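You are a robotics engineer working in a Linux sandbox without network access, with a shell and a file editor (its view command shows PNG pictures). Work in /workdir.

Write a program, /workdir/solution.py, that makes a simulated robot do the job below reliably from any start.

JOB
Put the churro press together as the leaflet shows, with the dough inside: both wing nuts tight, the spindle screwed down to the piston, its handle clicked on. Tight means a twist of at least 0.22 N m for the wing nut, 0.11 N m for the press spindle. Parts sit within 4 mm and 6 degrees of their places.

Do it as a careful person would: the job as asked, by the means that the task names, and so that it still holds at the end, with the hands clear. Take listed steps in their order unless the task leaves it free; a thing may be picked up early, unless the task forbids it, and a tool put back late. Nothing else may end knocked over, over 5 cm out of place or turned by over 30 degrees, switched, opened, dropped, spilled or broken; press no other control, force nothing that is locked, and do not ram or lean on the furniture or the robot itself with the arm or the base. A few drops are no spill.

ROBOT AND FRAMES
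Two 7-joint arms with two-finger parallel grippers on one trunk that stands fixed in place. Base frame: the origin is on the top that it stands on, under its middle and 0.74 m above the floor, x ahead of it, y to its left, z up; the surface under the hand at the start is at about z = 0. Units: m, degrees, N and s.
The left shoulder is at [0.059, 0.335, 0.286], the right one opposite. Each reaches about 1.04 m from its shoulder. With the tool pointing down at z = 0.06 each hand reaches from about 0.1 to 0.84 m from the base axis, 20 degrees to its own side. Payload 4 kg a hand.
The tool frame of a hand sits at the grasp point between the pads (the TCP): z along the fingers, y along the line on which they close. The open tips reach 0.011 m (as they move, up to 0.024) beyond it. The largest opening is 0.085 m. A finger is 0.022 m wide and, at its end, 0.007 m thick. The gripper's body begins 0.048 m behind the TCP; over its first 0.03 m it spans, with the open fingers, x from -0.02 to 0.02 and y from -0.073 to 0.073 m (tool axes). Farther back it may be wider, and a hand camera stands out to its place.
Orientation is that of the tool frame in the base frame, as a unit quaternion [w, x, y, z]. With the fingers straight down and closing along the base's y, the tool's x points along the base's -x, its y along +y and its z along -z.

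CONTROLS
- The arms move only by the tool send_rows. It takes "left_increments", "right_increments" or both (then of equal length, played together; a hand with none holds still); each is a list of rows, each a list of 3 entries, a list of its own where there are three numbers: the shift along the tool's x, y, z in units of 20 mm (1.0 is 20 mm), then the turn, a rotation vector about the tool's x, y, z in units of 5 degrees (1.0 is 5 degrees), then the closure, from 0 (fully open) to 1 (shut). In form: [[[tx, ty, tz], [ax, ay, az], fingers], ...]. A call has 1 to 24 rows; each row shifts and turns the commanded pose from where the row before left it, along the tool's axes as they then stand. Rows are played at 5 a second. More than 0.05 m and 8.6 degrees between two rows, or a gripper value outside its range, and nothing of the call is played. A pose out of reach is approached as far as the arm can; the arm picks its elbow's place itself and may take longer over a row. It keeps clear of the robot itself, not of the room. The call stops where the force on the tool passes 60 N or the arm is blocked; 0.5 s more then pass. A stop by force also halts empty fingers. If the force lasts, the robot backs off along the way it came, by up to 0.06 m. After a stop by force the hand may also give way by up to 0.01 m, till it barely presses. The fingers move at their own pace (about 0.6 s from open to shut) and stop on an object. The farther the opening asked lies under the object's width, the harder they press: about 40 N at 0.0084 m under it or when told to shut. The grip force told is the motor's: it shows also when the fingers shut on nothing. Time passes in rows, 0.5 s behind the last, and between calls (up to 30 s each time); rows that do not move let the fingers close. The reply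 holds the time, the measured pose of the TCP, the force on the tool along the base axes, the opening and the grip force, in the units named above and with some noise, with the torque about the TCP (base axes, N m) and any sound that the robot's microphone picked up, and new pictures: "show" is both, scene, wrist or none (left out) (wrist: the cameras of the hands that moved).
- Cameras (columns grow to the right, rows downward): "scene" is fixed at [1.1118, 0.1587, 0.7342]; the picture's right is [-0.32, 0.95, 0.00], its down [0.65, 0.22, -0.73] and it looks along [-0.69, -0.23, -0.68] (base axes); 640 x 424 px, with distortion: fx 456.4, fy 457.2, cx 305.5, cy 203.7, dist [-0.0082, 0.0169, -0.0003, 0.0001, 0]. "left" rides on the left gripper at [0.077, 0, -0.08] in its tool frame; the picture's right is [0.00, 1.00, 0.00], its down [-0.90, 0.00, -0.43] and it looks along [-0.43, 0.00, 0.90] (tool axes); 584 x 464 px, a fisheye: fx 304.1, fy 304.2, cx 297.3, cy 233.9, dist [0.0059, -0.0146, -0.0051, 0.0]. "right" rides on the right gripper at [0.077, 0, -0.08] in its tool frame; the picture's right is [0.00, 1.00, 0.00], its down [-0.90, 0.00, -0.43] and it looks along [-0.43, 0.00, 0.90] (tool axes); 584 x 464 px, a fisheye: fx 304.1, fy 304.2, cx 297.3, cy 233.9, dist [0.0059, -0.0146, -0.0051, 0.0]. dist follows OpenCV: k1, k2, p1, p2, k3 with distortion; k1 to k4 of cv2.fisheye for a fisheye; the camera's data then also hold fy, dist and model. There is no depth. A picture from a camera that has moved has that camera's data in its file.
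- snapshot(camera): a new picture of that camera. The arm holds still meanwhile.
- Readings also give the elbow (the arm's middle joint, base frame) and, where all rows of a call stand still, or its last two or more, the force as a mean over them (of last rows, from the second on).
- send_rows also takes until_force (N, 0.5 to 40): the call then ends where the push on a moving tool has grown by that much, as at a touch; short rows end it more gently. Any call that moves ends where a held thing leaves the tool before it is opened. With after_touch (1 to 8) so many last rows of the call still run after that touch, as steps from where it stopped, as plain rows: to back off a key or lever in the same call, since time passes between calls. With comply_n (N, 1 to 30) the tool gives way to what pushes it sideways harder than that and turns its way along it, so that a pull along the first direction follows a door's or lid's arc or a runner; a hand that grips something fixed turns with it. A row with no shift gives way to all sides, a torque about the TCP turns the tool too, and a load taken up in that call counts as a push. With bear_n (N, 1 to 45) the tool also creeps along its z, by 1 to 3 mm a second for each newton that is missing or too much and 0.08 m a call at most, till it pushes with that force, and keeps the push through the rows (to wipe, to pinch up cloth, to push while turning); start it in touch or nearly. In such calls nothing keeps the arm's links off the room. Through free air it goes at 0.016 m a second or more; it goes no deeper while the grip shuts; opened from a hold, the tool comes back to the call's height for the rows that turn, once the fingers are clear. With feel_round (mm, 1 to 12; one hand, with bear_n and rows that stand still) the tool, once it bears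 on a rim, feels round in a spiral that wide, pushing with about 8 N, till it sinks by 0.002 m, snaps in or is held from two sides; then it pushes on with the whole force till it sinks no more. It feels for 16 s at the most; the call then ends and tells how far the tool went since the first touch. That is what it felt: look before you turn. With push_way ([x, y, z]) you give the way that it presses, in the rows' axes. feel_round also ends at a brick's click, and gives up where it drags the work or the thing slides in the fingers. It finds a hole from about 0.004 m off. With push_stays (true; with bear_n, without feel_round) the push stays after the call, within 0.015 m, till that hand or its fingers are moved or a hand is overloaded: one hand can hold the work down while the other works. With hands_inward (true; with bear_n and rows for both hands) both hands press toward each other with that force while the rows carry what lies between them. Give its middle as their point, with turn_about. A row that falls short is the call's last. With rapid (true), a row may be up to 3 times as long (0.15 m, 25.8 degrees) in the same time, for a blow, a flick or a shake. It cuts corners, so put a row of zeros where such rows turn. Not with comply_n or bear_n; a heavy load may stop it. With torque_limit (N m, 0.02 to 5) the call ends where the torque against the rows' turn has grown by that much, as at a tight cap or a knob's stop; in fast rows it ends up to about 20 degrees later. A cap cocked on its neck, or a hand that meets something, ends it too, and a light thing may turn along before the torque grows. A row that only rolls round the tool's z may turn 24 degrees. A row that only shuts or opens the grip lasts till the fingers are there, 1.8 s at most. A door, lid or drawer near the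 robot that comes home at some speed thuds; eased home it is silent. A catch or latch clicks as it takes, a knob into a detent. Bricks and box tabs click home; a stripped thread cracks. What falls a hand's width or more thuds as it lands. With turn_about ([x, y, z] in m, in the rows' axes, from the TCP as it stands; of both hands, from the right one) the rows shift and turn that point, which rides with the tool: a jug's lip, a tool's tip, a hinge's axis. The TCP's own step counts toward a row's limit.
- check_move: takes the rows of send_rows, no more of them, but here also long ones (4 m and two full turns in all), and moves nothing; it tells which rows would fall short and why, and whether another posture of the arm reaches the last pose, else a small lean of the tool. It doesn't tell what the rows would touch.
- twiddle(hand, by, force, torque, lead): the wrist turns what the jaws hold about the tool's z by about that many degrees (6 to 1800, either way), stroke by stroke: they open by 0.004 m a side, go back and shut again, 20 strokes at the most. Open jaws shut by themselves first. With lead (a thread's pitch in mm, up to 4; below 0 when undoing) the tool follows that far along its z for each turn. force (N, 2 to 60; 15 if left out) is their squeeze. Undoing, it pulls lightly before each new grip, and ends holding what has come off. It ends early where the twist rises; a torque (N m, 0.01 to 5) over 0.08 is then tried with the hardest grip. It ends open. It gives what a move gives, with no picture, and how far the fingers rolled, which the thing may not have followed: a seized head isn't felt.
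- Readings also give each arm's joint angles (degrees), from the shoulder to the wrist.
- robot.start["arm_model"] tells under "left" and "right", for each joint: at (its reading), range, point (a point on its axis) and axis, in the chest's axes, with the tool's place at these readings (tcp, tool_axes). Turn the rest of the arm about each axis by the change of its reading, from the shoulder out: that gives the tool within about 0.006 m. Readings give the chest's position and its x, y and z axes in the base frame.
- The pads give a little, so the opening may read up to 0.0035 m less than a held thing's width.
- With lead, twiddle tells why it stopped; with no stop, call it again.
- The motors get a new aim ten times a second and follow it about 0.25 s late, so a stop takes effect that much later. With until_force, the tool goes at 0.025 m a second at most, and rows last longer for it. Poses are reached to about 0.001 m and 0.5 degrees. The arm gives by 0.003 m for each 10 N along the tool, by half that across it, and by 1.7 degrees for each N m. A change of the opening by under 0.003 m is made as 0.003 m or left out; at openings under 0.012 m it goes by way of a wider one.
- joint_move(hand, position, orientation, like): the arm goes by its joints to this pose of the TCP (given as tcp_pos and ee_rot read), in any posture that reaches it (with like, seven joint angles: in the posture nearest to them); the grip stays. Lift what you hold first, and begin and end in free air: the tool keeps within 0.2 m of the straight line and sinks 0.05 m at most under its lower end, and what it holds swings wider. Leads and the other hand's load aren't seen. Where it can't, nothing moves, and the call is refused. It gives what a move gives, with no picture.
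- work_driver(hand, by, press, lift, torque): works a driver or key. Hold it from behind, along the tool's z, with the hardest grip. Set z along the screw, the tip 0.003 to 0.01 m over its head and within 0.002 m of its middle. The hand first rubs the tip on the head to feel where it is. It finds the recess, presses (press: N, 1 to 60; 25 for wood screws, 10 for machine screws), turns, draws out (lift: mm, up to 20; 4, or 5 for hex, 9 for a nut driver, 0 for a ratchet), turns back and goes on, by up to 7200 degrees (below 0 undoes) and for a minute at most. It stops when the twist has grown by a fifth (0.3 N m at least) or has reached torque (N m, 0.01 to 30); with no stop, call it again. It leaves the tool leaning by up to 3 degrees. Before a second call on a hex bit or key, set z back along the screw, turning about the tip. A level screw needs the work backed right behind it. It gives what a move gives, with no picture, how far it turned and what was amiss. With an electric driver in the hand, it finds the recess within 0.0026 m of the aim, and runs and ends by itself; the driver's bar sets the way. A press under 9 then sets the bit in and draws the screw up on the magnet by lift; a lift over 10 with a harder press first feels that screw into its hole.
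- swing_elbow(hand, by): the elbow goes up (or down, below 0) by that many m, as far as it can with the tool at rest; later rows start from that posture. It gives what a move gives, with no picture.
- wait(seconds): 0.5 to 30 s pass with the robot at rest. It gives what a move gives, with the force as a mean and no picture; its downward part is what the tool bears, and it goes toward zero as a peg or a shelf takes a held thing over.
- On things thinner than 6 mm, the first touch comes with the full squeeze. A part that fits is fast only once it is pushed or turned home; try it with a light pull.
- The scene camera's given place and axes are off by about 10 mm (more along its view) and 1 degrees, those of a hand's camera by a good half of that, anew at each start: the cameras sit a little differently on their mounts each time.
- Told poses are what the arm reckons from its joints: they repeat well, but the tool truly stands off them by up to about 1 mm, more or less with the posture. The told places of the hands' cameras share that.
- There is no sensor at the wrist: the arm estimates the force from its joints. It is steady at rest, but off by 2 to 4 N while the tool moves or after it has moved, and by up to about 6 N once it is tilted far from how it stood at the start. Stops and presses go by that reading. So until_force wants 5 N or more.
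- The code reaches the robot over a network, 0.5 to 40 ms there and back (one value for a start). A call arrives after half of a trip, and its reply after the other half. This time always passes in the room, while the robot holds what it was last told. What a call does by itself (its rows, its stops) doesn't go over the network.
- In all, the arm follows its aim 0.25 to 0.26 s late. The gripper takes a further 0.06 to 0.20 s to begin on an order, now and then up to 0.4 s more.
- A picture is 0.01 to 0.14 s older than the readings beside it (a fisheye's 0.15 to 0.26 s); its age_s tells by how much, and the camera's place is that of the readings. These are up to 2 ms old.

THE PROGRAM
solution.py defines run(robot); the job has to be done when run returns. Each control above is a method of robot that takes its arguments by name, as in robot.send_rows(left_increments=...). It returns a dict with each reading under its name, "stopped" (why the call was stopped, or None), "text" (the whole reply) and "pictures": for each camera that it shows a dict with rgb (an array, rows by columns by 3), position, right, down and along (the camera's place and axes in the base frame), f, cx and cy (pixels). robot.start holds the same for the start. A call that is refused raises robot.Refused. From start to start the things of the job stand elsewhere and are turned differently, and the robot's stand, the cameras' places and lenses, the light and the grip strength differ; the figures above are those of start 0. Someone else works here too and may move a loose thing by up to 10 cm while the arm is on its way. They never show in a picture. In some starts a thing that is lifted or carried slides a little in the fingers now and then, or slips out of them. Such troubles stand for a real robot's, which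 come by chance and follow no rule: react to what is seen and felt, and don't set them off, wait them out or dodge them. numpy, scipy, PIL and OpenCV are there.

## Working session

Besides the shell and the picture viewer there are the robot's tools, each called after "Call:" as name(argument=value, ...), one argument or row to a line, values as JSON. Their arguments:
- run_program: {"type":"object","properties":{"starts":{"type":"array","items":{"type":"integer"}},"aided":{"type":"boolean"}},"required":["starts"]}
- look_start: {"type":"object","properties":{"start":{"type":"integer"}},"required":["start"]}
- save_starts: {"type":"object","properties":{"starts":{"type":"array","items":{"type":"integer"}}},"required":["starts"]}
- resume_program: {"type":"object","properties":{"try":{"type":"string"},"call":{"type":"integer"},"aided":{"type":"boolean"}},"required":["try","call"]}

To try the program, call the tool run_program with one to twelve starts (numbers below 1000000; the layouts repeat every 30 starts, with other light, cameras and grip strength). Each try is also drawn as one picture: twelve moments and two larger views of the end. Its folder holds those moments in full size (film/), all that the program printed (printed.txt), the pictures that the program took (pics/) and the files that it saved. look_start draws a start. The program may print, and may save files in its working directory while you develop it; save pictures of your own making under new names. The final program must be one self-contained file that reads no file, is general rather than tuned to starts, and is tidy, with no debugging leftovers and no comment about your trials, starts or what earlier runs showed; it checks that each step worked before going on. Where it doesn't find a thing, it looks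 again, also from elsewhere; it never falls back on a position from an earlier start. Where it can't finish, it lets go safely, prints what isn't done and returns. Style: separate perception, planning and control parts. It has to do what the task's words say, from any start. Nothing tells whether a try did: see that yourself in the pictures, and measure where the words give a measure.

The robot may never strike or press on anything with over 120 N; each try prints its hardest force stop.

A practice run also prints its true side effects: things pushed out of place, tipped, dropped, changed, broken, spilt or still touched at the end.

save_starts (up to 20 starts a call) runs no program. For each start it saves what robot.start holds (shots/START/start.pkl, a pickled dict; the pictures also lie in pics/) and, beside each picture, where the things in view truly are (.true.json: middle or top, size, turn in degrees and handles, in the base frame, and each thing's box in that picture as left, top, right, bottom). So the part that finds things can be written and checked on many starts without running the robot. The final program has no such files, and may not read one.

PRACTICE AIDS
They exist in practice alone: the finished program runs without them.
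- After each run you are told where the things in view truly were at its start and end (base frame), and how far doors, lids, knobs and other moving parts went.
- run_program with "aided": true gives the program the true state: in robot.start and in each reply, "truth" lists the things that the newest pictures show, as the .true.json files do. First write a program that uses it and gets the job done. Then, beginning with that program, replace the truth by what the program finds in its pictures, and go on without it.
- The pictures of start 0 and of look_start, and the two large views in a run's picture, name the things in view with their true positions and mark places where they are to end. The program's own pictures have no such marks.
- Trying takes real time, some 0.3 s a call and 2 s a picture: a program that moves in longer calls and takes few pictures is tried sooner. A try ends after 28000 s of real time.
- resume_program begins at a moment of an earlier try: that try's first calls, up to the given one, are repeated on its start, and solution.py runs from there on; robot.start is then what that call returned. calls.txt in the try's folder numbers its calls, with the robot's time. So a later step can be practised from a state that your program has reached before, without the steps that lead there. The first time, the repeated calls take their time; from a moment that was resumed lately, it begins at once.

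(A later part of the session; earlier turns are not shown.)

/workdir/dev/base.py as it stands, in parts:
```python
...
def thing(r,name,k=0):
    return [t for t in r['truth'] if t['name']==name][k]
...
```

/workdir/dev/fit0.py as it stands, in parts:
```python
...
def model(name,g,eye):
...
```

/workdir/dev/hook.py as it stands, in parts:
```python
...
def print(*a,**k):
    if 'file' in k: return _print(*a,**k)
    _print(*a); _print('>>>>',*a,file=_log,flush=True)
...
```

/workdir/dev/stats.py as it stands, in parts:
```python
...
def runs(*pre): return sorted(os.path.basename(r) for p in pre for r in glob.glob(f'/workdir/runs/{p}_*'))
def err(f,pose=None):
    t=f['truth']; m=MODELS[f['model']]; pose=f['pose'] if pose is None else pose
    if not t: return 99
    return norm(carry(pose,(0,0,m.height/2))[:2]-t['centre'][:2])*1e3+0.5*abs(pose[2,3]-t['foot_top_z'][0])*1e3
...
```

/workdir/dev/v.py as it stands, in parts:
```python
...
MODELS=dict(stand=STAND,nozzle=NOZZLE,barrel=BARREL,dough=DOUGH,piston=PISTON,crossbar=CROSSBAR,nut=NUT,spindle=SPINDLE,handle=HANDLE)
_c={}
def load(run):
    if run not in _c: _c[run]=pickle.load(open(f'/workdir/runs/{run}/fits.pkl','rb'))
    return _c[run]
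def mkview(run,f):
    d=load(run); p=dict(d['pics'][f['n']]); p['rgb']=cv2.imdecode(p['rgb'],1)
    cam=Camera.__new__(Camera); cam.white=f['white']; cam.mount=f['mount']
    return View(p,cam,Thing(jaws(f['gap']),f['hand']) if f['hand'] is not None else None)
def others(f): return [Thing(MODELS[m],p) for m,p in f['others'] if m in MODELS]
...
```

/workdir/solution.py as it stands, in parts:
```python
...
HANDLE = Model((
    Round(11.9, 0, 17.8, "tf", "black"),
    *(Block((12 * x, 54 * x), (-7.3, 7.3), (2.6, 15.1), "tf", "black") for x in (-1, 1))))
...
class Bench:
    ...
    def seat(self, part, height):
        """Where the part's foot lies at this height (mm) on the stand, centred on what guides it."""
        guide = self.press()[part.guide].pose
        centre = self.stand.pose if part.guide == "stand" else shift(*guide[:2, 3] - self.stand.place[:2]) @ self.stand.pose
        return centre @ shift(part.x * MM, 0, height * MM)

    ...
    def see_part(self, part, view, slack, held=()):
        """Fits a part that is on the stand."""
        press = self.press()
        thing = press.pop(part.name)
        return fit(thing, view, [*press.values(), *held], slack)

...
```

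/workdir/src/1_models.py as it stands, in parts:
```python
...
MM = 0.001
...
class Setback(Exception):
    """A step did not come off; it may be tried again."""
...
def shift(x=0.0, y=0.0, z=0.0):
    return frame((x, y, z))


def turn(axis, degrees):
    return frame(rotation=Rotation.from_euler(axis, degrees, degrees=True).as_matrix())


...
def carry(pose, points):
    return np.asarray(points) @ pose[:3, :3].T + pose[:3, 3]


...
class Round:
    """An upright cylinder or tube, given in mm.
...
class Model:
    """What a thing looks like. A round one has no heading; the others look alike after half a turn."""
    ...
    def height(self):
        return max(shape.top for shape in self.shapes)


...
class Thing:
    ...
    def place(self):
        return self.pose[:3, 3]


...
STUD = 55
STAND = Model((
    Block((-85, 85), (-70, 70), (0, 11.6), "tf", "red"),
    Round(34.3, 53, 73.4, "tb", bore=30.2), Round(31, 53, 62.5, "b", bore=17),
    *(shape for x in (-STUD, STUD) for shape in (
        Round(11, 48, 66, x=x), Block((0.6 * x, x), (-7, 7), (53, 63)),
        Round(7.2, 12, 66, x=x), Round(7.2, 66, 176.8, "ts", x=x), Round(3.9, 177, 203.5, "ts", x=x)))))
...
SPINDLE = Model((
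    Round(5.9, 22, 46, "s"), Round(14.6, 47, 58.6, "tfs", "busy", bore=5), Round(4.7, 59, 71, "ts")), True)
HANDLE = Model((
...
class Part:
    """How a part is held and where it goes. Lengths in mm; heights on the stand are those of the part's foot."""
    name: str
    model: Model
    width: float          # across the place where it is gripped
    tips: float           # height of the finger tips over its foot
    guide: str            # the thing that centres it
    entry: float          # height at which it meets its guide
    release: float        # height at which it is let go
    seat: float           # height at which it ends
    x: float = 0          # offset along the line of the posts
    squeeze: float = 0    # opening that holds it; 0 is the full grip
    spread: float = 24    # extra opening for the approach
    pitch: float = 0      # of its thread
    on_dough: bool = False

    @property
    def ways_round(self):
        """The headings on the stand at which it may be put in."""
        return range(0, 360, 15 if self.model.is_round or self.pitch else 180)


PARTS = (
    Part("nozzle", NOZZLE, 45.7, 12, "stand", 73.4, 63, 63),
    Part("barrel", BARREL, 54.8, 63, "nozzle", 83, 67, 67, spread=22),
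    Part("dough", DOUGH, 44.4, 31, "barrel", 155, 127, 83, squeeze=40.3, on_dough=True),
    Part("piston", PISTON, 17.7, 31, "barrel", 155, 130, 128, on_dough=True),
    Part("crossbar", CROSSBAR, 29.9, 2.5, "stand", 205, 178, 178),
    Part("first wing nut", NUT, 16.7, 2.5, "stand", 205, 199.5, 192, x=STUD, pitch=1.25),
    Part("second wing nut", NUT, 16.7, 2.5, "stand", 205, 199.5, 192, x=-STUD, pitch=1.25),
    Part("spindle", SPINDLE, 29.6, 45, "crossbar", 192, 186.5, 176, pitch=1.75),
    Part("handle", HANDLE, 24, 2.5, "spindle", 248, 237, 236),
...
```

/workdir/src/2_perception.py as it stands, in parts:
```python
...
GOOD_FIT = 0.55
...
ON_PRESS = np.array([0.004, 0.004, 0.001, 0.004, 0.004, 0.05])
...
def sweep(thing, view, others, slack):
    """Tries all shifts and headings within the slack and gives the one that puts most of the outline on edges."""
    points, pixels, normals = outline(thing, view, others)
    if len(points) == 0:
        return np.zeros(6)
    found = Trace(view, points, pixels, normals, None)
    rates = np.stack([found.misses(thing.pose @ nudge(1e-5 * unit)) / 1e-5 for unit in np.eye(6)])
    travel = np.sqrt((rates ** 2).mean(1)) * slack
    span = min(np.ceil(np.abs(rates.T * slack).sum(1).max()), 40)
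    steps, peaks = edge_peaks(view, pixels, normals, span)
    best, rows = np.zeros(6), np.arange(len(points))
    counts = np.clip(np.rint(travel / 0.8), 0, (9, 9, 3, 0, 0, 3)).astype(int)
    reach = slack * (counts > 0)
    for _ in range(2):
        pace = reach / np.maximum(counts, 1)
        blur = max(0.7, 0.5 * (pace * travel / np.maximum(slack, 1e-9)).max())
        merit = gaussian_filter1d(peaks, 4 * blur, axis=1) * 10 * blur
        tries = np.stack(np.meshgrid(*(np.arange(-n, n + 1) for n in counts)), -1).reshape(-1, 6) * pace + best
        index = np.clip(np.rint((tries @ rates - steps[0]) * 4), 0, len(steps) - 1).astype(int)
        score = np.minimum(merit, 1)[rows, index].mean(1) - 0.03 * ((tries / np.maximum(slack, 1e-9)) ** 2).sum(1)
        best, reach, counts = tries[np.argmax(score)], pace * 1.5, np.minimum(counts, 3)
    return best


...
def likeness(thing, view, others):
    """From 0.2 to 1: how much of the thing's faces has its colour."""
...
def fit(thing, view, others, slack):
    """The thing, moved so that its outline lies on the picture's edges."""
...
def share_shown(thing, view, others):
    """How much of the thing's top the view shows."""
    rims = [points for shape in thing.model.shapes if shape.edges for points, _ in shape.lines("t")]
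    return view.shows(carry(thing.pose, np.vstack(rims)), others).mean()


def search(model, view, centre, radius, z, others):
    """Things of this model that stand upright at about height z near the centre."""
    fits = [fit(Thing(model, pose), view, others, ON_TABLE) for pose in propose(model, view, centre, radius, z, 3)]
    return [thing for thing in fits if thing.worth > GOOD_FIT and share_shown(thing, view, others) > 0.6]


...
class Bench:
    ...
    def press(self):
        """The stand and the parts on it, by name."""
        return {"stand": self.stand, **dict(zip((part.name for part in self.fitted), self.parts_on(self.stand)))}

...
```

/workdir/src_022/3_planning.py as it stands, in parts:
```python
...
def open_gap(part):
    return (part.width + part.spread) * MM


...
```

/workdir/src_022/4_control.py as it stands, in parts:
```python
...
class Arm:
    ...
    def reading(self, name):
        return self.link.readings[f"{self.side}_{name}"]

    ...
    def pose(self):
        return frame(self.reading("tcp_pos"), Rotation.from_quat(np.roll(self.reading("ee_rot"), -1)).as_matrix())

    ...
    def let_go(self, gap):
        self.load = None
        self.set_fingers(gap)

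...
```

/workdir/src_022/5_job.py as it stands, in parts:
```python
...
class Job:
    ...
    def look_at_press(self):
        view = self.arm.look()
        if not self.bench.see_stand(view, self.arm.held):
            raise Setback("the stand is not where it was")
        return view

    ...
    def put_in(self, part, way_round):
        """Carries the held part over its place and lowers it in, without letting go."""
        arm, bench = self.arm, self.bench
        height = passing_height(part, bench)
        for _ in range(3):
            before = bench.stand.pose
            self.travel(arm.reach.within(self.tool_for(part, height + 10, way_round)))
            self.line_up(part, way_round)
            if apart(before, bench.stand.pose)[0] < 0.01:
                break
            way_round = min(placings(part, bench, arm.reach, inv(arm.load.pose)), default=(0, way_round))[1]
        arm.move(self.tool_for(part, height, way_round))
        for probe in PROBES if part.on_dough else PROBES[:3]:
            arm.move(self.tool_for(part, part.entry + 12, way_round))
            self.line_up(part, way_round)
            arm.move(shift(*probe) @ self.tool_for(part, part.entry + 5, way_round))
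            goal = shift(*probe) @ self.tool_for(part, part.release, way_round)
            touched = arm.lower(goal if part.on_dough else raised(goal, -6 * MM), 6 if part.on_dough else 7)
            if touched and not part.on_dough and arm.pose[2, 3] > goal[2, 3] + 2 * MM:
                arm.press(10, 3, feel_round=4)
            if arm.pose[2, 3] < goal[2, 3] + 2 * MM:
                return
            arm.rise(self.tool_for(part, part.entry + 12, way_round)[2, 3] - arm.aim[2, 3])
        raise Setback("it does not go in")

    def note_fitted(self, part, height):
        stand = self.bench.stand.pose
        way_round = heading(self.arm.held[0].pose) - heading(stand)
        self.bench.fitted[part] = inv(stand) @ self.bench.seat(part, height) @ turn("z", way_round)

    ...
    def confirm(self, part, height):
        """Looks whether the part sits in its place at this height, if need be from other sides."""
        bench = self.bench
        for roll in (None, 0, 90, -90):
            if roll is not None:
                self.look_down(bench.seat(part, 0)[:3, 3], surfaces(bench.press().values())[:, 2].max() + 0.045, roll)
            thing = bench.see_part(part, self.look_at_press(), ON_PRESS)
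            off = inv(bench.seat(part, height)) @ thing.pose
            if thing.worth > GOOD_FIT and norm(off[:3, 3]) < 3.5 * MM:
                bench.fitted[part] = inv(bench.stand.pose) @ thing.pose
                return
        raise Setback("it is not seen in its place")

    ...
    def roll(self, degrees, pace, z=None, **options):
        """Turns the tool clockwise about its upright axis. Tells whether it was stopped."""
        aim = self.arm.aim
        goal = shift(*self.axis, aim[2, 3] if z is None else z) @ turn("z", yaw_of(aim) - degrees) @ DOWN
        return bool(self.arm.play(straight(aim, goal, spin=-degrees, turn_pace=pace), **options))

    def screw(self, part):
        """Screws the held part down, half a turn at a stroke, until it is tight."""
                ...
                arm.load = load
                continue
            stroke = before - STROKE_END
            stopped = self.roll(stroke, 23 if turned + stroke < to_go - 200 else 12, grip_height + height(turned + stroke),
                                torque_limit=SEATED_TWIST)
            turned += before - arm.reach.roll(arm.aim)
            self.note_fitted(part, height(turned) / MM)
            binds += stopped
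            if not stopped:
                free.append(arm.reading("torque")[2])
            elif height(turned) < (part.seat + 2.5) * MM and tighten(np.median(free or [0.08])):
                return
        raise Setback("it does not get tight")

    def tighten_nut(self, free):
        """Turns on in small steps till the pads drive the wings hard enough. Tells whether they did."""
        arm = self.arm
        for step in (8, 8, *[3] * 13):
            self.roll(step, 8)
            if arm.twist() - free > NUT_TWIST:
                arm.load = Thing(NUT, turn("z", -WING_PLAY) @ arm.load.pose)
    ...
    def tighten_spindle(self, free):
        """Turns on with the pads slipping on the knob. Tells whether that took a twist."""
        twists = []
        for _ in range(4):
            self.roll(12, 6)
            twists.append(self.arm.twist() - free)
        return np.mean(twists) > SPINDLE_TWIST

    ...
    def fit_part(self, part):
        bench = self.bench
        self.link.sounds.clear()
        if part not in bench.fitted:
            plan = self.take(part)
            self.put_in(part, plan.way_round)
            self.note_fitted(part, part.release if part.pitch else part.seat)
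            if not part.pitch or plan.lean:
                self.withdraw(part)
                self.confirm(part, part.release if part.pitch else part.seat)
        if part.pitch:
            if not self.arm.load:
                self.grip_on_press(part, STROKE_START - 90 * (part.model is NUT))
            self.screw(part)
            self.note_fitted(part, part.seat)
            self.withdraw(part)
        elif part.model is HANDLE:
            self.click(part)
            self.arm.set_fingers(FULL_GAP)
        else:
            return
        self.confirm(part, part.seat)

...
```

```bash
cd /workdir; cat > dev/sp.py <<'E'
import sys; sys.path.insert(0,'/workdir/dev')
from stats import *
VAR={
'now':(Round(5.9,22,46,'s'),Round(14.6,47,58.6,'tfs'),Round(4.7,59,71,'ts')),
'A':(Round(5.9,22,46,'s'),Round(14.6,47,58.6,'ts'),Round(4.8,59,70.5,'s'),Round(3.7,70,72,'t')),
'B':(Round(5.9,22,46,'s'),Round(14.6,47,58.6,'t'),Round(4.8,59,70.5,'s'),Round(3.7,70,72,'t')),
'C':(Round(5.9,22,46,'s'),Round(14.6,47,58.6,'tfs'),Round(4.8,59,70.5,'s'),Round(3.7,70,72,'t')),
'D':(Round(5.9,22,46,'s'),Round(14.6,47,59.3,'t'),Round(4.8,59,70.5,'s'),Round(3.9,70,72,'t')),
'E':(Round(5.9,22,46,'s'),Round(14.3,47,59.3,'ts'),Round(4.8,59,70.5,'s'),Round(3.9,70,72,'t')),
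}
D=[];FPs=[]
for run in runs('022'):
    fs=load(run)['fits']; best={}
    for f in fs:
        if f['model']=='spindle' and f['truth']:
            if err(f)<8:
                k=f['n'],f['where']
                if k not in best or f['worth']>best[k]['worth']: best[k]=f
            elif f['worth']>0.5 and 'search' in f['where']: FPs.append((mkview(run,f),f))
    for f in best.values():
        if f['slack'][3]>0.05: continue
        ref=[g for g in fs if g['model'] in('stand','crossbar','handle','nut') and abs(g['n']-f['n'])<12 and np.allclose(g['mount'],f['mount']) and err(g)<5]
        if not ref: continue
        off=np.median([carry(g['pose'],(0,0,MODELS[g['model']].height/2))[:2]-g['truth']['centre'][:2] for g in ref],0)
        D.append((mkview(run,f),f,off,run))
for name,sh in VAR.items():
    m=Model(sh,True); R=collections.defaultdict(list)
    for v,f,off,run in D:
        t=fit(Thing(m,f['guess']),v,others(f),f['slack'])
        e=norm(carry(t.pose,(0,0,0.036))[:2]-f['truth']['centre'][:2]-off)*1e3
        R[f['where']].append((t.worth,e,(t.place[2]-f['truth']['foot_top_z'][0])*1e3))
    fp=sorted(fit(Thing(m,f['guess']),v,others(f),f['slack']).worth for v,f in FPs)[::-1]
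    print(name,'FP',np.round(fp[:5],2))
    for k,r in R.items():
        r=np.array(r); print('   %-26s n%d q %.2f/%.2f err %.1f/%.1f z %.1f+-%.1f'%(k,len(r),np.median(r[:,0]),r[:,0].min(),np.median(r[:,1]),r[:,1].max(),r[:,2].mean(),r[:,2].std()))
E
python dev/sp.py
```

```text
now FP [0.69 0.66 0.66 0.66 0.66]
   survey.search              n41 q 0.79/0.58 err 0.8/2.9 z -0.3+-0.4
   fit_part.take              n11 q 0.75/0.65 err 0.8/2.8 z -1.2+-0.9
   take.see_load              n3 q 0.63/0.51 err 1.1/1.1 z -1.4+-0.4
   line_up.see_load           n12 q 0.70/0.62 err 0.7/1.3 z -0.7+-0.7
   confirm.see_part           n13 q 0.78/0.60 err 0.6/1.0 z 0.0+-0.5
   grip_on_press.see_part     n2 q 0.83/0.80 err 0.5/0.8 z -0.1+-0.1
   line_up.see_part           n18 q 0.69/0.00 err 1.0/2.6 z -0.2+-0.5
A FP [0.71 0.7  0.69 0.67 0.65]
   survey.search              n41 q 0.87/0.67 err 0.8/3.0 z -0.2+-0.4
   fit_part.take              n11 q 0.81/0.76 err 0.7/1.4 z -1.1+-0.5
   take.see_load              n3 q 0.69/0.63 err 1.4/1.8 z -1.4+-0.4
   line_up.see_load           n12 q 0.79/0.70 err 0.7/1.8 z -0.7+-0.7
   confirm.see_part           n13 q 0.84/0.74 err 0.6/1.1 z -0.1+-0.5
   grip_on_press.see_part     n2 q 0.87/0.85 err 0.4/0.6 z 0.2+-0.1
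   line_up.see_part           n18 q 0.00/0.00 err 0.7/2.0 z -0.2+-0.5
B FP [0.68 0.68 0.67 0.66 0.65]
   survey.search              n41 q 0.88/0.62 err 0.8/2.9 z -0.1+-0.4
   fit_part.take              n11 q 0.83/0.77 err 0.7/1.2 z -0.9+-0.5
   take.see_load              n3 q 0.72/0.64 err 1.6/1.7 z -1.4+-0.4
   line_up.see_load           n12 q 0.79/0.75 err 0.7/1.8 z -0.7+-0.7
   confirm.see_part           n13 q 0.84/0.72 err 0.6/1.0 z -0.1+-0.4
   grip_on_press.see_part     n2 q 0.86/0.84 err 0.4/0.6 z 0.1+-0.1
   line_up.see_part           n18 q 0.00/0.00 err 0.6/2.0 z -0.2+-0.5
C FP [0.72 0.66 0.66 0.66 0.65]
   survey.search              n41 q 0.83/0.70 err 0.8/2.9 z -0.3+-0.3
   fit_part.take              n11 q 0.79/0.63 err 0.9/1.6 z -0.9+-0.6
   take.see_load              n3 q 0.66/0.63 err 1.3/1.7 z -1.3+-0.4
   line_up.see_load           n12 q 0.77/0.68 err 0.7/1.6 z -0.6+-0.6
   confirm.see_part           n13 q 0.82/0.66 err 0.6/1.1 z 0.0+-0.4
   grip_on_press.see_part     n2 q 0.89/0.88 err 0.4/0.7 z 0.1+-0.1
   line_up.see_part           n18 q 0.69/0.00 err 1.0/2.6 z -0.2+-0.5
D FP [0.72 0.72 0.69 0.69 0.68]
   survey.search              n41 q 0.87/0.64 err 0.8/3.1 z -0.3+-0.4
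   fit_part.take              n11 q 0.79/0.58 err 0.8/1.1 z -1.1+-0.6
   take.see_load              n3 q 0.63/0.63 err 1.3/1.4 z -1.5+-0.4
   line_up.see_load           n12 q 0.76/0.65 err 0.8/1.6 z -0.7+-0.7
   confirm.see_part           n13 q 0.83/0.67 err 0.5/1.2 z -0.2+-0.5
   grip_on_press.see_part     n2 q 0.83/0.82 err 0.4/0.6 z -0.2+-0.2
   line_up.see_part           n18 q 0.00/0.00 err 0.6/2.0 z -0.2+-0.5
E FP [0.75 0.7  0.68 0.68 0.65]
   survey.search              n41 q 0.83/0.70 err 1.2/3.7 z 0.6+-0.3
   fit_part.take              n11 q 0.77/0.62 err 0.7/1.5 z -0.5+-0.7
   take.see_load              n3 q 0.73/0.66 err 1.3/1.7 z -1.5+-0.5
   line_up.see_load           n12 q 0.74/0.63 err 1.1/1.9 z -0.8+-0.8
   confirm.see_part           n13 q 0.77/0.59 err 0.4/1.7 z 0.3+-0.5
   grip_on_press.see_part     n2 q 0.75/0.68 err 0.5/0.6 z 0.0+-0.3
   line_up.see_part           n18 q 0.00/0.00 err 0.7/2.0 z -0.2+-0.5
```

```bash
cd /workdir; cat dev/tight.py; python dev/tight.py 2>&1 | head -50; grep -n "screw" runs/022_start5/log.txt | tail -22 | cut -c1-220
```

```text
import glob,sys,re
for p in sorted(glob.glob(f'/workdir/runs/{sys.argv[1]}_*/log.txt')):
    L=[l for l in open(p) if re.match(r'\d+ t',l)]; out=[]; n=0
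    T=lambda l: float(re.search(r' T(-?[\d.]+) g',l).group(1)); G=lambda l: re.search(r' g([\d.]+)/([\d.]+)',l).groups()
    for a,b in zip(L,L[1:]):
        if 'twist' in a: n+=1
        if 'twist' in a and 'let_go' in b: out.append(f"[{n} steps {T(a):.2f}-{T(b):.2f}={T(a)-T(b):.2f} g{G(a)[0]}/{G(a)[1]}]"); n=0
    print(p.split('/')[3][4:],*out)
Traceback (most recent call last):
  File "/workdir/dev/tight.py", line 2, in <module>
    for p in sorted(glob.glob(f'/workdir/runs/{sys.argv[1]}_*/log.txt')):
                                               ~~~~~~~~^^^
IndexError: list index out of range
505:327 t528 L screw.roll.play 8  p[460.3, -1.5, 253.4] y-110 J7 -74 J3 79 e0.56 F[1.0, -0.6, -1.6] T0.06 g53.2/0.0  
507:329 t532 L screw.roll.play 8 torque_limit=0.35 p[460.8, 0.1, 252.2] y70 J7 42 J3 -63 e0.59 F[-1.6, 2.9, -0.6] T0.02 g29.3/37.5  
509:331 t537 L screw.roll.play 8  p[459.7, -1.4, 252.2] y-110 J7 -74 J3 79 e0.56 F[-0.5, -0.4, 0.2] T0.03 g53.2/0.1  
511:333 t541 L screw.roll.play 8 torque_limit=0.35 p[460.5, -0.7, 251.7] y70 J7 42 J3 -63 e0.59 F[-1.8, 1.8, 0.1] T0.04 g29.3/37.9  
513:335 t545 L screw.roll.play 8  p[459.6, -2.3, 251.8] y-110 J7 -74 J3 79 e0.56 F[0.6, -1.5, -1.0] T0.0 g53.2/0.1  
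515:337 t550 L screw.roll.play 8 torque_limit=0.35 p[460.5, -0.2, 250.4] y70 J7 42 J3 -63 e0.59 F[-2.5, 2.4, -1.5] T-0.01 g28.9/37.0  
517:339 t554 L screw.roll.play 8  p[460.2, -1.8, 251.2] y-110 J7 -74 J3 79 e0.56 F[-0.3, -0.5, -1.9] T0.04 g53.2/0.0  
519:341 t558 L screw.roll.play 8 torque_limit=0.35 p[460.7, 0.4, 250.7] y70 J7 42 J3 -62 e0.59 F[0.0, 1.2, -0.8] T0.01 g29.3/37.8  
521:343 t562 L screw.roll.play 8  p[459.8, -1.4, 250.0] y-110 J7 -74 J3 79 e0.56 F[0.6, -0.8, 0.8] T0.11 g53.2/0.1  
523:345 t566 L screw.roll.play 8 torque_limit=0.35 p[460.3, -0.7, 249.2] y70 J7 42 J3 -62 e0.59 F[-1.4, -0.2, -0.8] T-0.08 g29.3/37.3  
525:347 t571 L screw.roll.play 8  p[461.0, -0.8, 250.2] y-110 J7 -74 J3 78 e0.56 F[-0.9, -1.3, -0.6] T0.04 g53.2/0.1  
527:349 t575 L screw.roll.play 8 torque_limit=0.35 p[460.3, -0.8, 248.8] y70 J7 42 J3 -63 e0.59 F[-2.3, -2.2, -0.4] T0.03 g29.3/37.9  
529:351 t580 L screw.roll.play 8  p[460.1, -1.9, 249.3] y-110 J7 -74 J3 79 e0.56 F[-1.0, -0.7, -0.8] T-0.06 g53.2/0.1  
531:353 t584 L screw.roll.play 8 torque_limit=0.35 p[460.9, 0.2, 247.6] y70 J7 42 J3 -62 e0.59 F[-2.5, 1.9, 0.8] T-0.04 g29.3/37.4  
533:355 t588 L screw.roll.play 8  p[459.8, -1.7, 247.9] y-110 J7 -74 J3 79 e0.56 F[0.5, -1.0, 0.7] T-0.01 g53.2/0.0  
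535:357 t592 L screw.roll.play 8 torque_limit=0.35 p[460.6, -0.4, 246.9] y70 J7 42 J3 -62 e0.59 F[-3.0, 3.6, 0.7] T-0.03 g29.3/37.5  
537:359 t597 L screw.roll.play 8  p[460.5, -2.2, 247.3] y-110 J7 -74 J3 79 e0.56 F[2.3, -1.3, -0.1] T-0.17 g53.2/0.0  
539:361 t602 L screw.roll.play 8 torque_limit=0.35 p[460.9, 0.2, 245.8] y70 J7 42 J3 -62 e0.59 F[-0.7, 1.7, -0.2] T0.05 g29.3/37.5  
541:363 t606 L screw.roll.play 8  p[460.1, -2.3, 246.7] y-110 J7 -74 J3 79 e0.56 F[1.1, -1.4, -2.2] T-0.08 g53.2/0.0  
543:365 t611 L screw.roll.play 15 torque_limit=0.35 p[460.8, -0.2, 245.3] y70 J7 86 J3 36 e0.63 F[-0.1, 1.6, 0.2] T0.03 g29.3/37.5  
545:367 t616 L screw.roll.play 8  p[460.1, -1.8, 244.9] y-110 J7 -73 J3 80 e0.55 F[0.3, -1.0, 0.2] T0.03 g53.2/0.1  
547:369 t619 L screw.roll.play 15 torque_limit=0.35 p[460.7, -0.8, 244.1] y138 J7 26 J3 54 e0.61 F[4.1, -1.9, -0.5] T-0.14 g29.6/37.8 stopped in row 11 (left hand): the torque grew by the amount asked; the commanded pose
```

```bash
cd /workdir; python dev/tight.py 022; sed -n 545,560p runs/022_start5/log.txt | cut -c1-200; python - <<'E'
import glob,re,numpy as np
T=lambda l: float(re.search(r' T(-?[\d.]+) g',l).group(1))
D=[]
for p in sorted(glob.glob('/workdir/runs/022_*/log.txt')):
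    L=[l for l in open(p) if re.match(r'\d+ t',l)]
    for a,b in zip(L,L[1:]):
        if 'torque_limit' in a and 'stopped' not in a and 'let_go' in b: D.append((T(a),T(b),float(re.search(r' g([\d.]+)',a).group(1))))
D=np.array(D)
for nm,m in(('nut',D[:,2]<22),('spindle',D[:,2]>22)):
    d=D[m]; print(nm,len(d),'held',d[:,0].mean().round(3),d[:,0].std().round(3),'open',d[:,1].mean().round(3),d[:,1].std().round(3),'drop',np.percentile(d[:,0]-d[:,1],[0,5,50,95,100]).round(2))
E
```

```text
start0 [5 steps 0.52--0.19=0.71 g16.4/39.9] [4 steps 0.75-0.23=0.52 g16.4/39.9] [4 steps 0.46-0.13=0.33 g29.6/39.9]
start10 [15 steps 0.36--0.05=0.41 g16.1/40.4] [2 steps 0.65-0.00=0.65 g16.4/41.3] [15 steps 0.49--0.02=0.51 g16.1/40.8] [4 steps 0.50--0.01=0.51 g29.1/40.9]
start12 [2 steps 0.51--0.19=0.70 g16.8/36.1] [3 steps 0.73--0.02=0.75 g16.3/35.9] [4 steps 0.41--0.04=0.45 g29.1/35.8]
start16 [4 steps 0.46--0.05=0.51 g16.8/30.1] [4 steps 0.44--0.14=0.58 g16.4/30.4] [4 steps 0.43--0.10=0.53 g29.2/29.6]
start2
start20 [2 steps 0.53-0.04=0.49 g16.3/37.7] [1 steps 0.71-0.10=0.61 g16.3/37.4] [4 steps 0.54-0.00=0.54 g29.3/37.5]
start22 [15 steps 0.03-0.03=0.00 g16.8/39.1] [3 steps 0.72-0.03=0.69 g16.3/39.6] [3 steps 0.71-0.01=0.70 g16.3/40.4] [4 steps 0.53--0.02=0.55 g29.2/40.3]
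start25 [2 steps 0.63-0.10=0.53 g16.8/31.6] [3 steps 0.77-0.09=0.68 g16.8/32.4] [4 steps 0.65-0.11=0.54 g29.3/32.0]
start27 [2 steps 0.59-0.08=0.51 g16.5/40.5] [3 steps 0.63-0.00=0.63 g16.5/40.7] [4 steps 0.47-0.01=0.46 g29.7/41.0]
start4 [2 steps 0.70-0.13=0.57 g17.2/32.4] [3 steps 0.54--0.01=0.55 g16.4/32.2] [4 steps 0.35--0.12=0.47 g29.3/32.7]
start5 [16 steps 0.76-0.04=0.72 g16.7/37.9] [2 steps 0.47--0.02=0.49 g16.3/39.0] [4 steps 0.31--0.15=0.46 g29.3/38.1]
start8 [2 steps 0.49--0.08=0.57 g16.4/43.1] [6 steps 0.40--0.04=0.44 g16.4/42.2] [4 steps 0.29--0.01=0.30 g29.2/43.2]
367 t616 L screw.roll.play 8  p[460.1, -1.8, 244.9] y-110 J7 -73 J3 80 e0.55 F[0.3, -1.0, 0.2] T0.03 g53.2/0.1  
368 t617 L grip.set_fingers.play 1  p[460.1, -1.8, 244.7] y-110 J7 -73 J3 80 e0.55 F[0.3, -1.1, 0.1] T0.03 g29.3/37.9  
369 t619 L screw.roll.play 15 torque_limit=0.35 p[460.7, -0.8, 244.1] y138 J7 26 J3 54 e0.61 F[4.1, -1.9, -0.5] T-0.14 g29.6/37.8 stopped in row 11 (left hand): the torque grew by the amount asked; th
370 t620 L tighten_spindle.roll.play 3  p[460.4, -0.5, 244.1] y127 J7 36 J3 52 e0.61 F[1.3, 0.5, 0.4] T0.53 g29.6/37.6  
371 t621 L twist.rest.play 1  p[460.4, -0.5, 244.1] y127 J7 36 J3 52 e0.61 F[1.5, 1.4, 0.6] T0.53 g29.6/37.6  
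372 t622 L tighten_spindle.roll.play 2  p[460.7, -1.1, 244.1] y115 J7 46 J3 49 e0.62 F[1.4, 0.3, -1.2] T0.42 g29.3/37.4  
373 t623 L twist.rest.play 1  p[460.7, -1.1, 244.1] y115 J7 46 J3 49 e0.62 F[1.1, -0.2, -0.9] T0.43 g29.3/37.9  
374 t624 L tighten_spindle.roll.play 2  p[460.6, -1.5, 244.0] y103 J7 57 J3 45 e0.62 F[2.2, -1.2, -0.6] T0.46 g29.6/37.4  
375 t624 L twist.rest.play 1  p[460.6, -1.5, 244.0] y103 J7 57 J3 45 e0.62 F[2.1, -1.8, -0.5] T0.44 g29.6/37.9  
376 t625 L tighten_spindle.roll.play 2  p[460.4, -1.2, 244.0] y92 J7 68 J3 43 e0.63 F[0.1, -1.0, -0.8] T0.41 g29.3/37.5  
377 t626 L twist.rest.play 1  p[460.4, -1.2, 244.0] y92 J7 68 J3 43 e0.63 F[0.2, -0.5, -0.5] T0.31 g29.3/38.1  
378 t627 L let_go.set_fingers.play 1  p[460.4, -1.2, 244.0] y91 J7 69 J3 43 e0.63 F[0.6, -0.4, -0.8] T-0.15 g53.2/0.0  
379 t628 L withdraw.rise.play 4  p[460.2, -0.9, 291.9] y91 J7 67 J3 42 e0.64 F[0.5, 0.5, 0.8] T0.12 g53.2/0.0  
380 t629 L withdraw.rise.go_by_joints joint_move  p[460.0, -0.9, 291.5] y91 J7 66 J3 40 e0.64 F[0.6, -0.6, 1.1] T0.17 g53.2/0.1  
381 snapshot left look_at_press.look
      fit see_stand.fitted stand q0.93 at[461.6, -0.3, -0.2] h44.6 tilt0.0 moved[0.4, -0.4, -0.2] err[1.6, -0.3] z-0.2 yaw-0.4 ttilt0
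nut 267 held 0.018 0.109 open -0.011 0.106 drop [-0.18 -0.1   0.03  0.17  0.29]
spindle 130 held 0.017 0.119 open -0.005 0.111 drop [-0.14 -0.08  0.02  0.14  0.21]
```

```bash
cd /workdir; cat dev/slides.py; python dev/slides.py 022 | cut -c1-200 | head -60
```

```text
import sys; sys.path.insert(0,'/workdir/dev')
from v import *
import os
for run in sorted(os.path.basename(r) for r in glob.glob(f'/workdir/runs/{sys.argv[1]}_*')):
    d=load(run); seen=set(); first=None
    for f in d['fits']:
        if 'see_load' not in f['where'] or (f['n']) in seen or not f['truth']: continue
        seen.add(f['n']); t=f['truth']; H=f['hand']
        c=carry(inv(H),t['centre'])*1e3; y=wrap(2*(t['yaw']-yaw_of(H)))/2
        if f['where'].startswith('take'): first=(c,t['yaw']-yaw_of(H),t['tilt'],f['n']); continue
        if first is None: continue
        dc=c-first[0]; dy=wrap(t['yaw']-yaw_of(H)-first[1])
        if np.abs(dc).max()>1.6 or abs(dy)>2 or t['tilt']>1: print(run,f['n'],f['model'],'shift',dc.round(1),'dyaw %.0f'%dy,'tilt',t['tilt'],'handtilt %.0f'%(180-slant(H)))
022_start0 136 nut shift [0.3 0.2 0.1] dyaw -0 tilt 4 handtilt 4
022_start0 139 nut shift [-0.   0.8 -0.3] dyaw -0 tilt 4 handtilt 5
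022_start10 141 nut shift [-1.1 -0.6 -0.6] dyaw 5 tilt 2 handtilt 26
022_start10 144 nut shift [-1.  -0.6 -0.6] dyaw 5 tilt 2 handtilt 26
022_start10 260 nut shift [-0.4  0.3  0.3] dyaw -5 tilt 0 handtilt 16
022_start10 263 nut shift [-0.6  0.6 -0.3] dyaw -5 tilt 2 handtilt 18
022_start10 368 spindle shift [-0.1 -0.5  2.8] dyaw -3 tilt 0 handtilt 0
022_start10 371 spindle shift [-0.7 -0.1  2.8] dyaw -3 tilt 0 handtilt 0
022_start12 133 nut shift [-1.6 -0.6  0.2] dyaw 0 tilt 0 handtilt 0
022_start16 157 nut shift [ 0.8 -1.6 -0.1] dyaw -0 tilt 0 handtilt 8
022_start16 160 nut shift [ 0.6 -1.2 -0.4] dyaw -0 tilt 2 handtilt 10
022_start25 125 crossbar shift [1.  0.4 2.4] dyaw 0 tilt 0 handtilt 0
022_start25 128 crossbar shift [0.9 0.2 2.5] dyaw 0 tilt 0 handtilt 0
022_start25 160 nut shift [ 1.2  0.7 -0.5] dyaw 5 tilt 0 handtilt 0
022_start25 163 nut shift [ 0.9  0.  -1. ] dyaw 5 tilt 0 handtilt 0
022_start25 396 handle shift [-0.4  0.7 -0.3] dyaw -4 tilt 0 handtilt 0
022_start25 399 handle shift [-1.  -0.3 -0.7] dyaw -4 tilt 1 handtilt 0
022_start25 406 handle shift [-1.2  0.2 -0.1] dyaw -6 tilt 0 handtilt 0
022_start25 413 handle shift [-1.1 -0.1 -0.1] dyaw -7 tilt 0 handtilt 0
022_start4 229 nut shift [-1.  -1.7 -0.2] dyaw 0 tilt 1 handtilt 8
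022_start4 313 spindle shift [1.7 1.  0.3] dyaw -0 tilt 1 handtilt 0
022_start4 316 spindle shift [ 1.7  0.9 -0.3] dyaw -0 tilt 1 handtilt 0
022_start5 236 nut shift [ 0.1  0.2 -0.5] dyaw -1 tilt 2 handtilt 6
022_start5 315 spindle shift [ 0.3  0.6 -0.6] dyaw 1 tilt 2 handtilt 0
```

```bash
cd /workdir; python - <<'E'
p='src/1_models.py'; s=open(p).read()
s=s.replace('''    Round(5.9, 22, 46, "s"), Round(14.6, 47, 58.6, "tfs", "busy", bore=5), Round(4.7, 59, 71, "ts")), True)''',
'''    Round(5.9, 22, 46, "s"), Round(14.6, 47, 58.2, "ts", "busy", bore=5), Round(4.8, 58, 70, "s"),
    Round(3.7, 70, 71.5, "t")), True)''')
s=s.replace('''    pitch: float = 0      # of its thread
''','''    pitch: float = 0      # of its thread
    twist: float = 0      # N m that the wrist must be seen to shed as it lets go of the tightened part
''')
s=s.replace('x=STUD, pitch=1.25)','x=STUD, pitch=1.25, twist=0.3)').replace('x=-STUD, pitch=1.25)','x=-STUD, pitch=1.25, twist=0.3)').replace('176, pitch=1.75)','176, pitch=1.75, twist=0.18)')
open(p,'w').write(s)

p='src/2_perception.py'; s=open(p).read()
s=s.replace('''    return [thing for thing in fits if thing.worth > GOOD_FIT and share_shown(thing, view, others) > 0.6]
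''','''    for thing in fits:
        thing.worth *= likeness(thing, view, others)
    return [thing for thing in fits if thing.worth > GOOD_FIT and share_shown(thing, view, others) > 0.6]
''')
open(p,'w').write(s)

p='src/5_job.py'; s=open(p).read()
s=s.replace('''            if touched and not part.on_dough and arm.pose[2, 3] > goal[2, 3] + 2 * MM:
                arm.press(10, 3, feel_round=4)
            if arm.pose[2, 3] < goal[2, 3] + 2 * MM:
                return
''','''            far_enough = goal[2, 3] + min(5, (part.entry - part.release) / 2) * MM
            if touched and not part.on_dough and arm.pose[2, 3] > far_enough:
                arm.press(10, 3, feel_round=4)
            if arm.pose[2, 3] < far_enough:
                return
''')
s=s.replace('''            if not stopped:
                free.append(arm.reading("torque")[2])
            elif height(turned) < (part.seat + 2.5) * MM and tighten(np.median(free or [0.08])):
                return
        raise Setback("it does not get tight")
''','''            if not stopped:
                free.append(arm.reading("torque")[2])
            seated = turned > to_go + 270 or (stopped and height(turned) < (part.seat + 2.5) * MM)
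            if seated and tighten(np.median(free or [0.08])):
                self.note_fitted(part, part.seat)
                twist = arm.twist()
                arm.let_go(open_gap(part))
                if twist - arm.twist() > part.twist:
                    return
                break
        raise Setback("it does not get tight")
''')
s=s.replace('''            self.screw(part)
            self.note_fitted(part, part.seat)
''','''            self.screw(part)
''')
s=s.replace('''        for _ in range(4):
            self.roll(12, 6)''','''        for _ in range(2):
            self.roll(12, 6)''')
open(p,'w').write(s)
E
cat > dev/fc.py <<'E'
"""false confirms: fits the next part at its seat in pictures taken before it was there"""
import sys; sys.path.insert(0,'/workdir/dev')
from stats import *
from v import _c
R=collections.defaultdict(list)
for run in runs(sys.argv[1]):
    fs=load(run)['fits']; confirmed=set(n for n in [f['n'] for f in fs if 'confirm' in f['where']])
    for f in fs:
        if f['model']!='stand' or f['worth']<0.7 or 'calibrate' in f['where'] or f['n'] not in confirmed: continue
        o=others(f); k=len(o)
        if k>=9: continue
        part=PARTS[k]; v=mkview(run,f); st=Thing(STAND,f['pose'])
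        for h in {part.seat,part.release if part.pitch else part.seat}:
          for yaw in ([0] if not part.pitch or part.model.is_round else [0,60,120]):
            t=fit(Thing(part.model,f['pose']@shift(part.x*MM,0,h*MM)@turn('z',yaw)),v,[st,*o],ON_PRESS)
            off=norm((inv(f['pose']@shift(part.x*MM,0,h*MM))@t.pose)[:3,3])
            if off<3.5*MM: R[part.name].append((round(float(t.worth),2),round(float(likeness(t,v,[st,*o])),2),run[9:],f['n']))
    _c.clear()
for k,v in R.items(): v=sorted(v)[::-1]; print(k,len(v),'med',v[len(v)//2][0],v[:4])
E
python dev/fc.py 022
```

```text
barrel 10 med 0.4 [(0.52, 1.0, '27', 35), (0.5, 1.0, '25', 34), (0.44, 1.0, '5', 35), (0.43, 1.0, '20', 35)]
dough 9 med 0.53 [(0.63, 0.2, '4', 55), (0.62, 0.2, '5', 55), (0.58, 0.2, '27', 55), (0.58, 0.2, '10', 58)]
crossbar 10 med 0.29 [(0.38, 0.2, '25', 95), (0.37, 0.23, '27', 96), (0.33, 0.33, '20', 96), (0.32, 0.39, '4', 96)]
first wing nut 32 med 0.28 [(0.51, 0.2, '20', 131), (0.49, 0.2, '20', 131), (0.46, 0.2, '20', 131), (0.42, 0.2, '25', 149)]
second wing nut 61 med 0.15 [(0.62, 0.2, '0', 145), (0.61, 0.2, '0', 145), (0.57, 0.2, '10', 246), (0.55, 0.2, '0', 145)]
spindle 36 med 0.23 [(0.41, 1.0, '25', 308), (0.4, 1.0, '27', 238), (0.4, 1.0, '10', 269), (0.38, 1.0, '5', 304)]
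handle 12 med 0.41 [(0.55, 0.64, '20', 323), (0.51, 0.6, '0', 332), (0.47, 0.47, '27', 379), (0.44, 0.5, '25', 385)]
piston 4 med 0.36 [(0.46, 0.2, '20', 76), (0.43, 0.2, '16', 77), (0.36, 0.2, '22', 76), (0.18, 0.2, '4', 76)]
```

```bash
cd /workdir; python - <<'E'
p='src/5_job.py'; s=open(p).read()
s=s.replace('''            thing = bench.see_part(part, self.look_at_press(), ON_PRESS)
            off = inv(bench.seat(part, height)) @ thing.pose
            if thing.worth > GOOD_FIT and norm(off[:3, 3]) < 3.5 * MM:
''','''            view = self.look_at_press()
            thing = bench.see_part(part, view, ON_PRESS)
            off = inv(bench.seat(part, height)) @ thing.pose
            if thing.worth * min(1, 2 * likeness(thing, view, ())) > GOOD_FIT and norm(off[:3, 3]) < 3.5 * MM:
''')
open(p,'w').write(s)
E
cat > dev/fast.py <<'E'


# ---- fast mode: no screwing, no click ----
for _p in PARTS:
    if _p.pitch: object.__setattr__(_p,'seat',_p.release)
    if _p.model is HANDLE:
        for _k in ('entry','release','seat'): object.__setattr__(_p,_k,getattr(_p,_k)+10.3)
def _screw(self,part): self.arm.let_go(open_gap(part))
Job.screw=_screw
Job.click=lambda self,part:None
E
cat > mk.sh <<'E'
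#!/bin/sh
cd /workdir; cat src/[1-9]_*.py > solution.py
if [ "$1" != final ]; then cat dev/hook.py >> solution.py; for m in "$@"; do cat dev/$m.py >> solution.py; done; fi
python -m py_compile solution.py && wc -l solution.py
E
./mk.sh fast
```

```text
1508 solution.py
```

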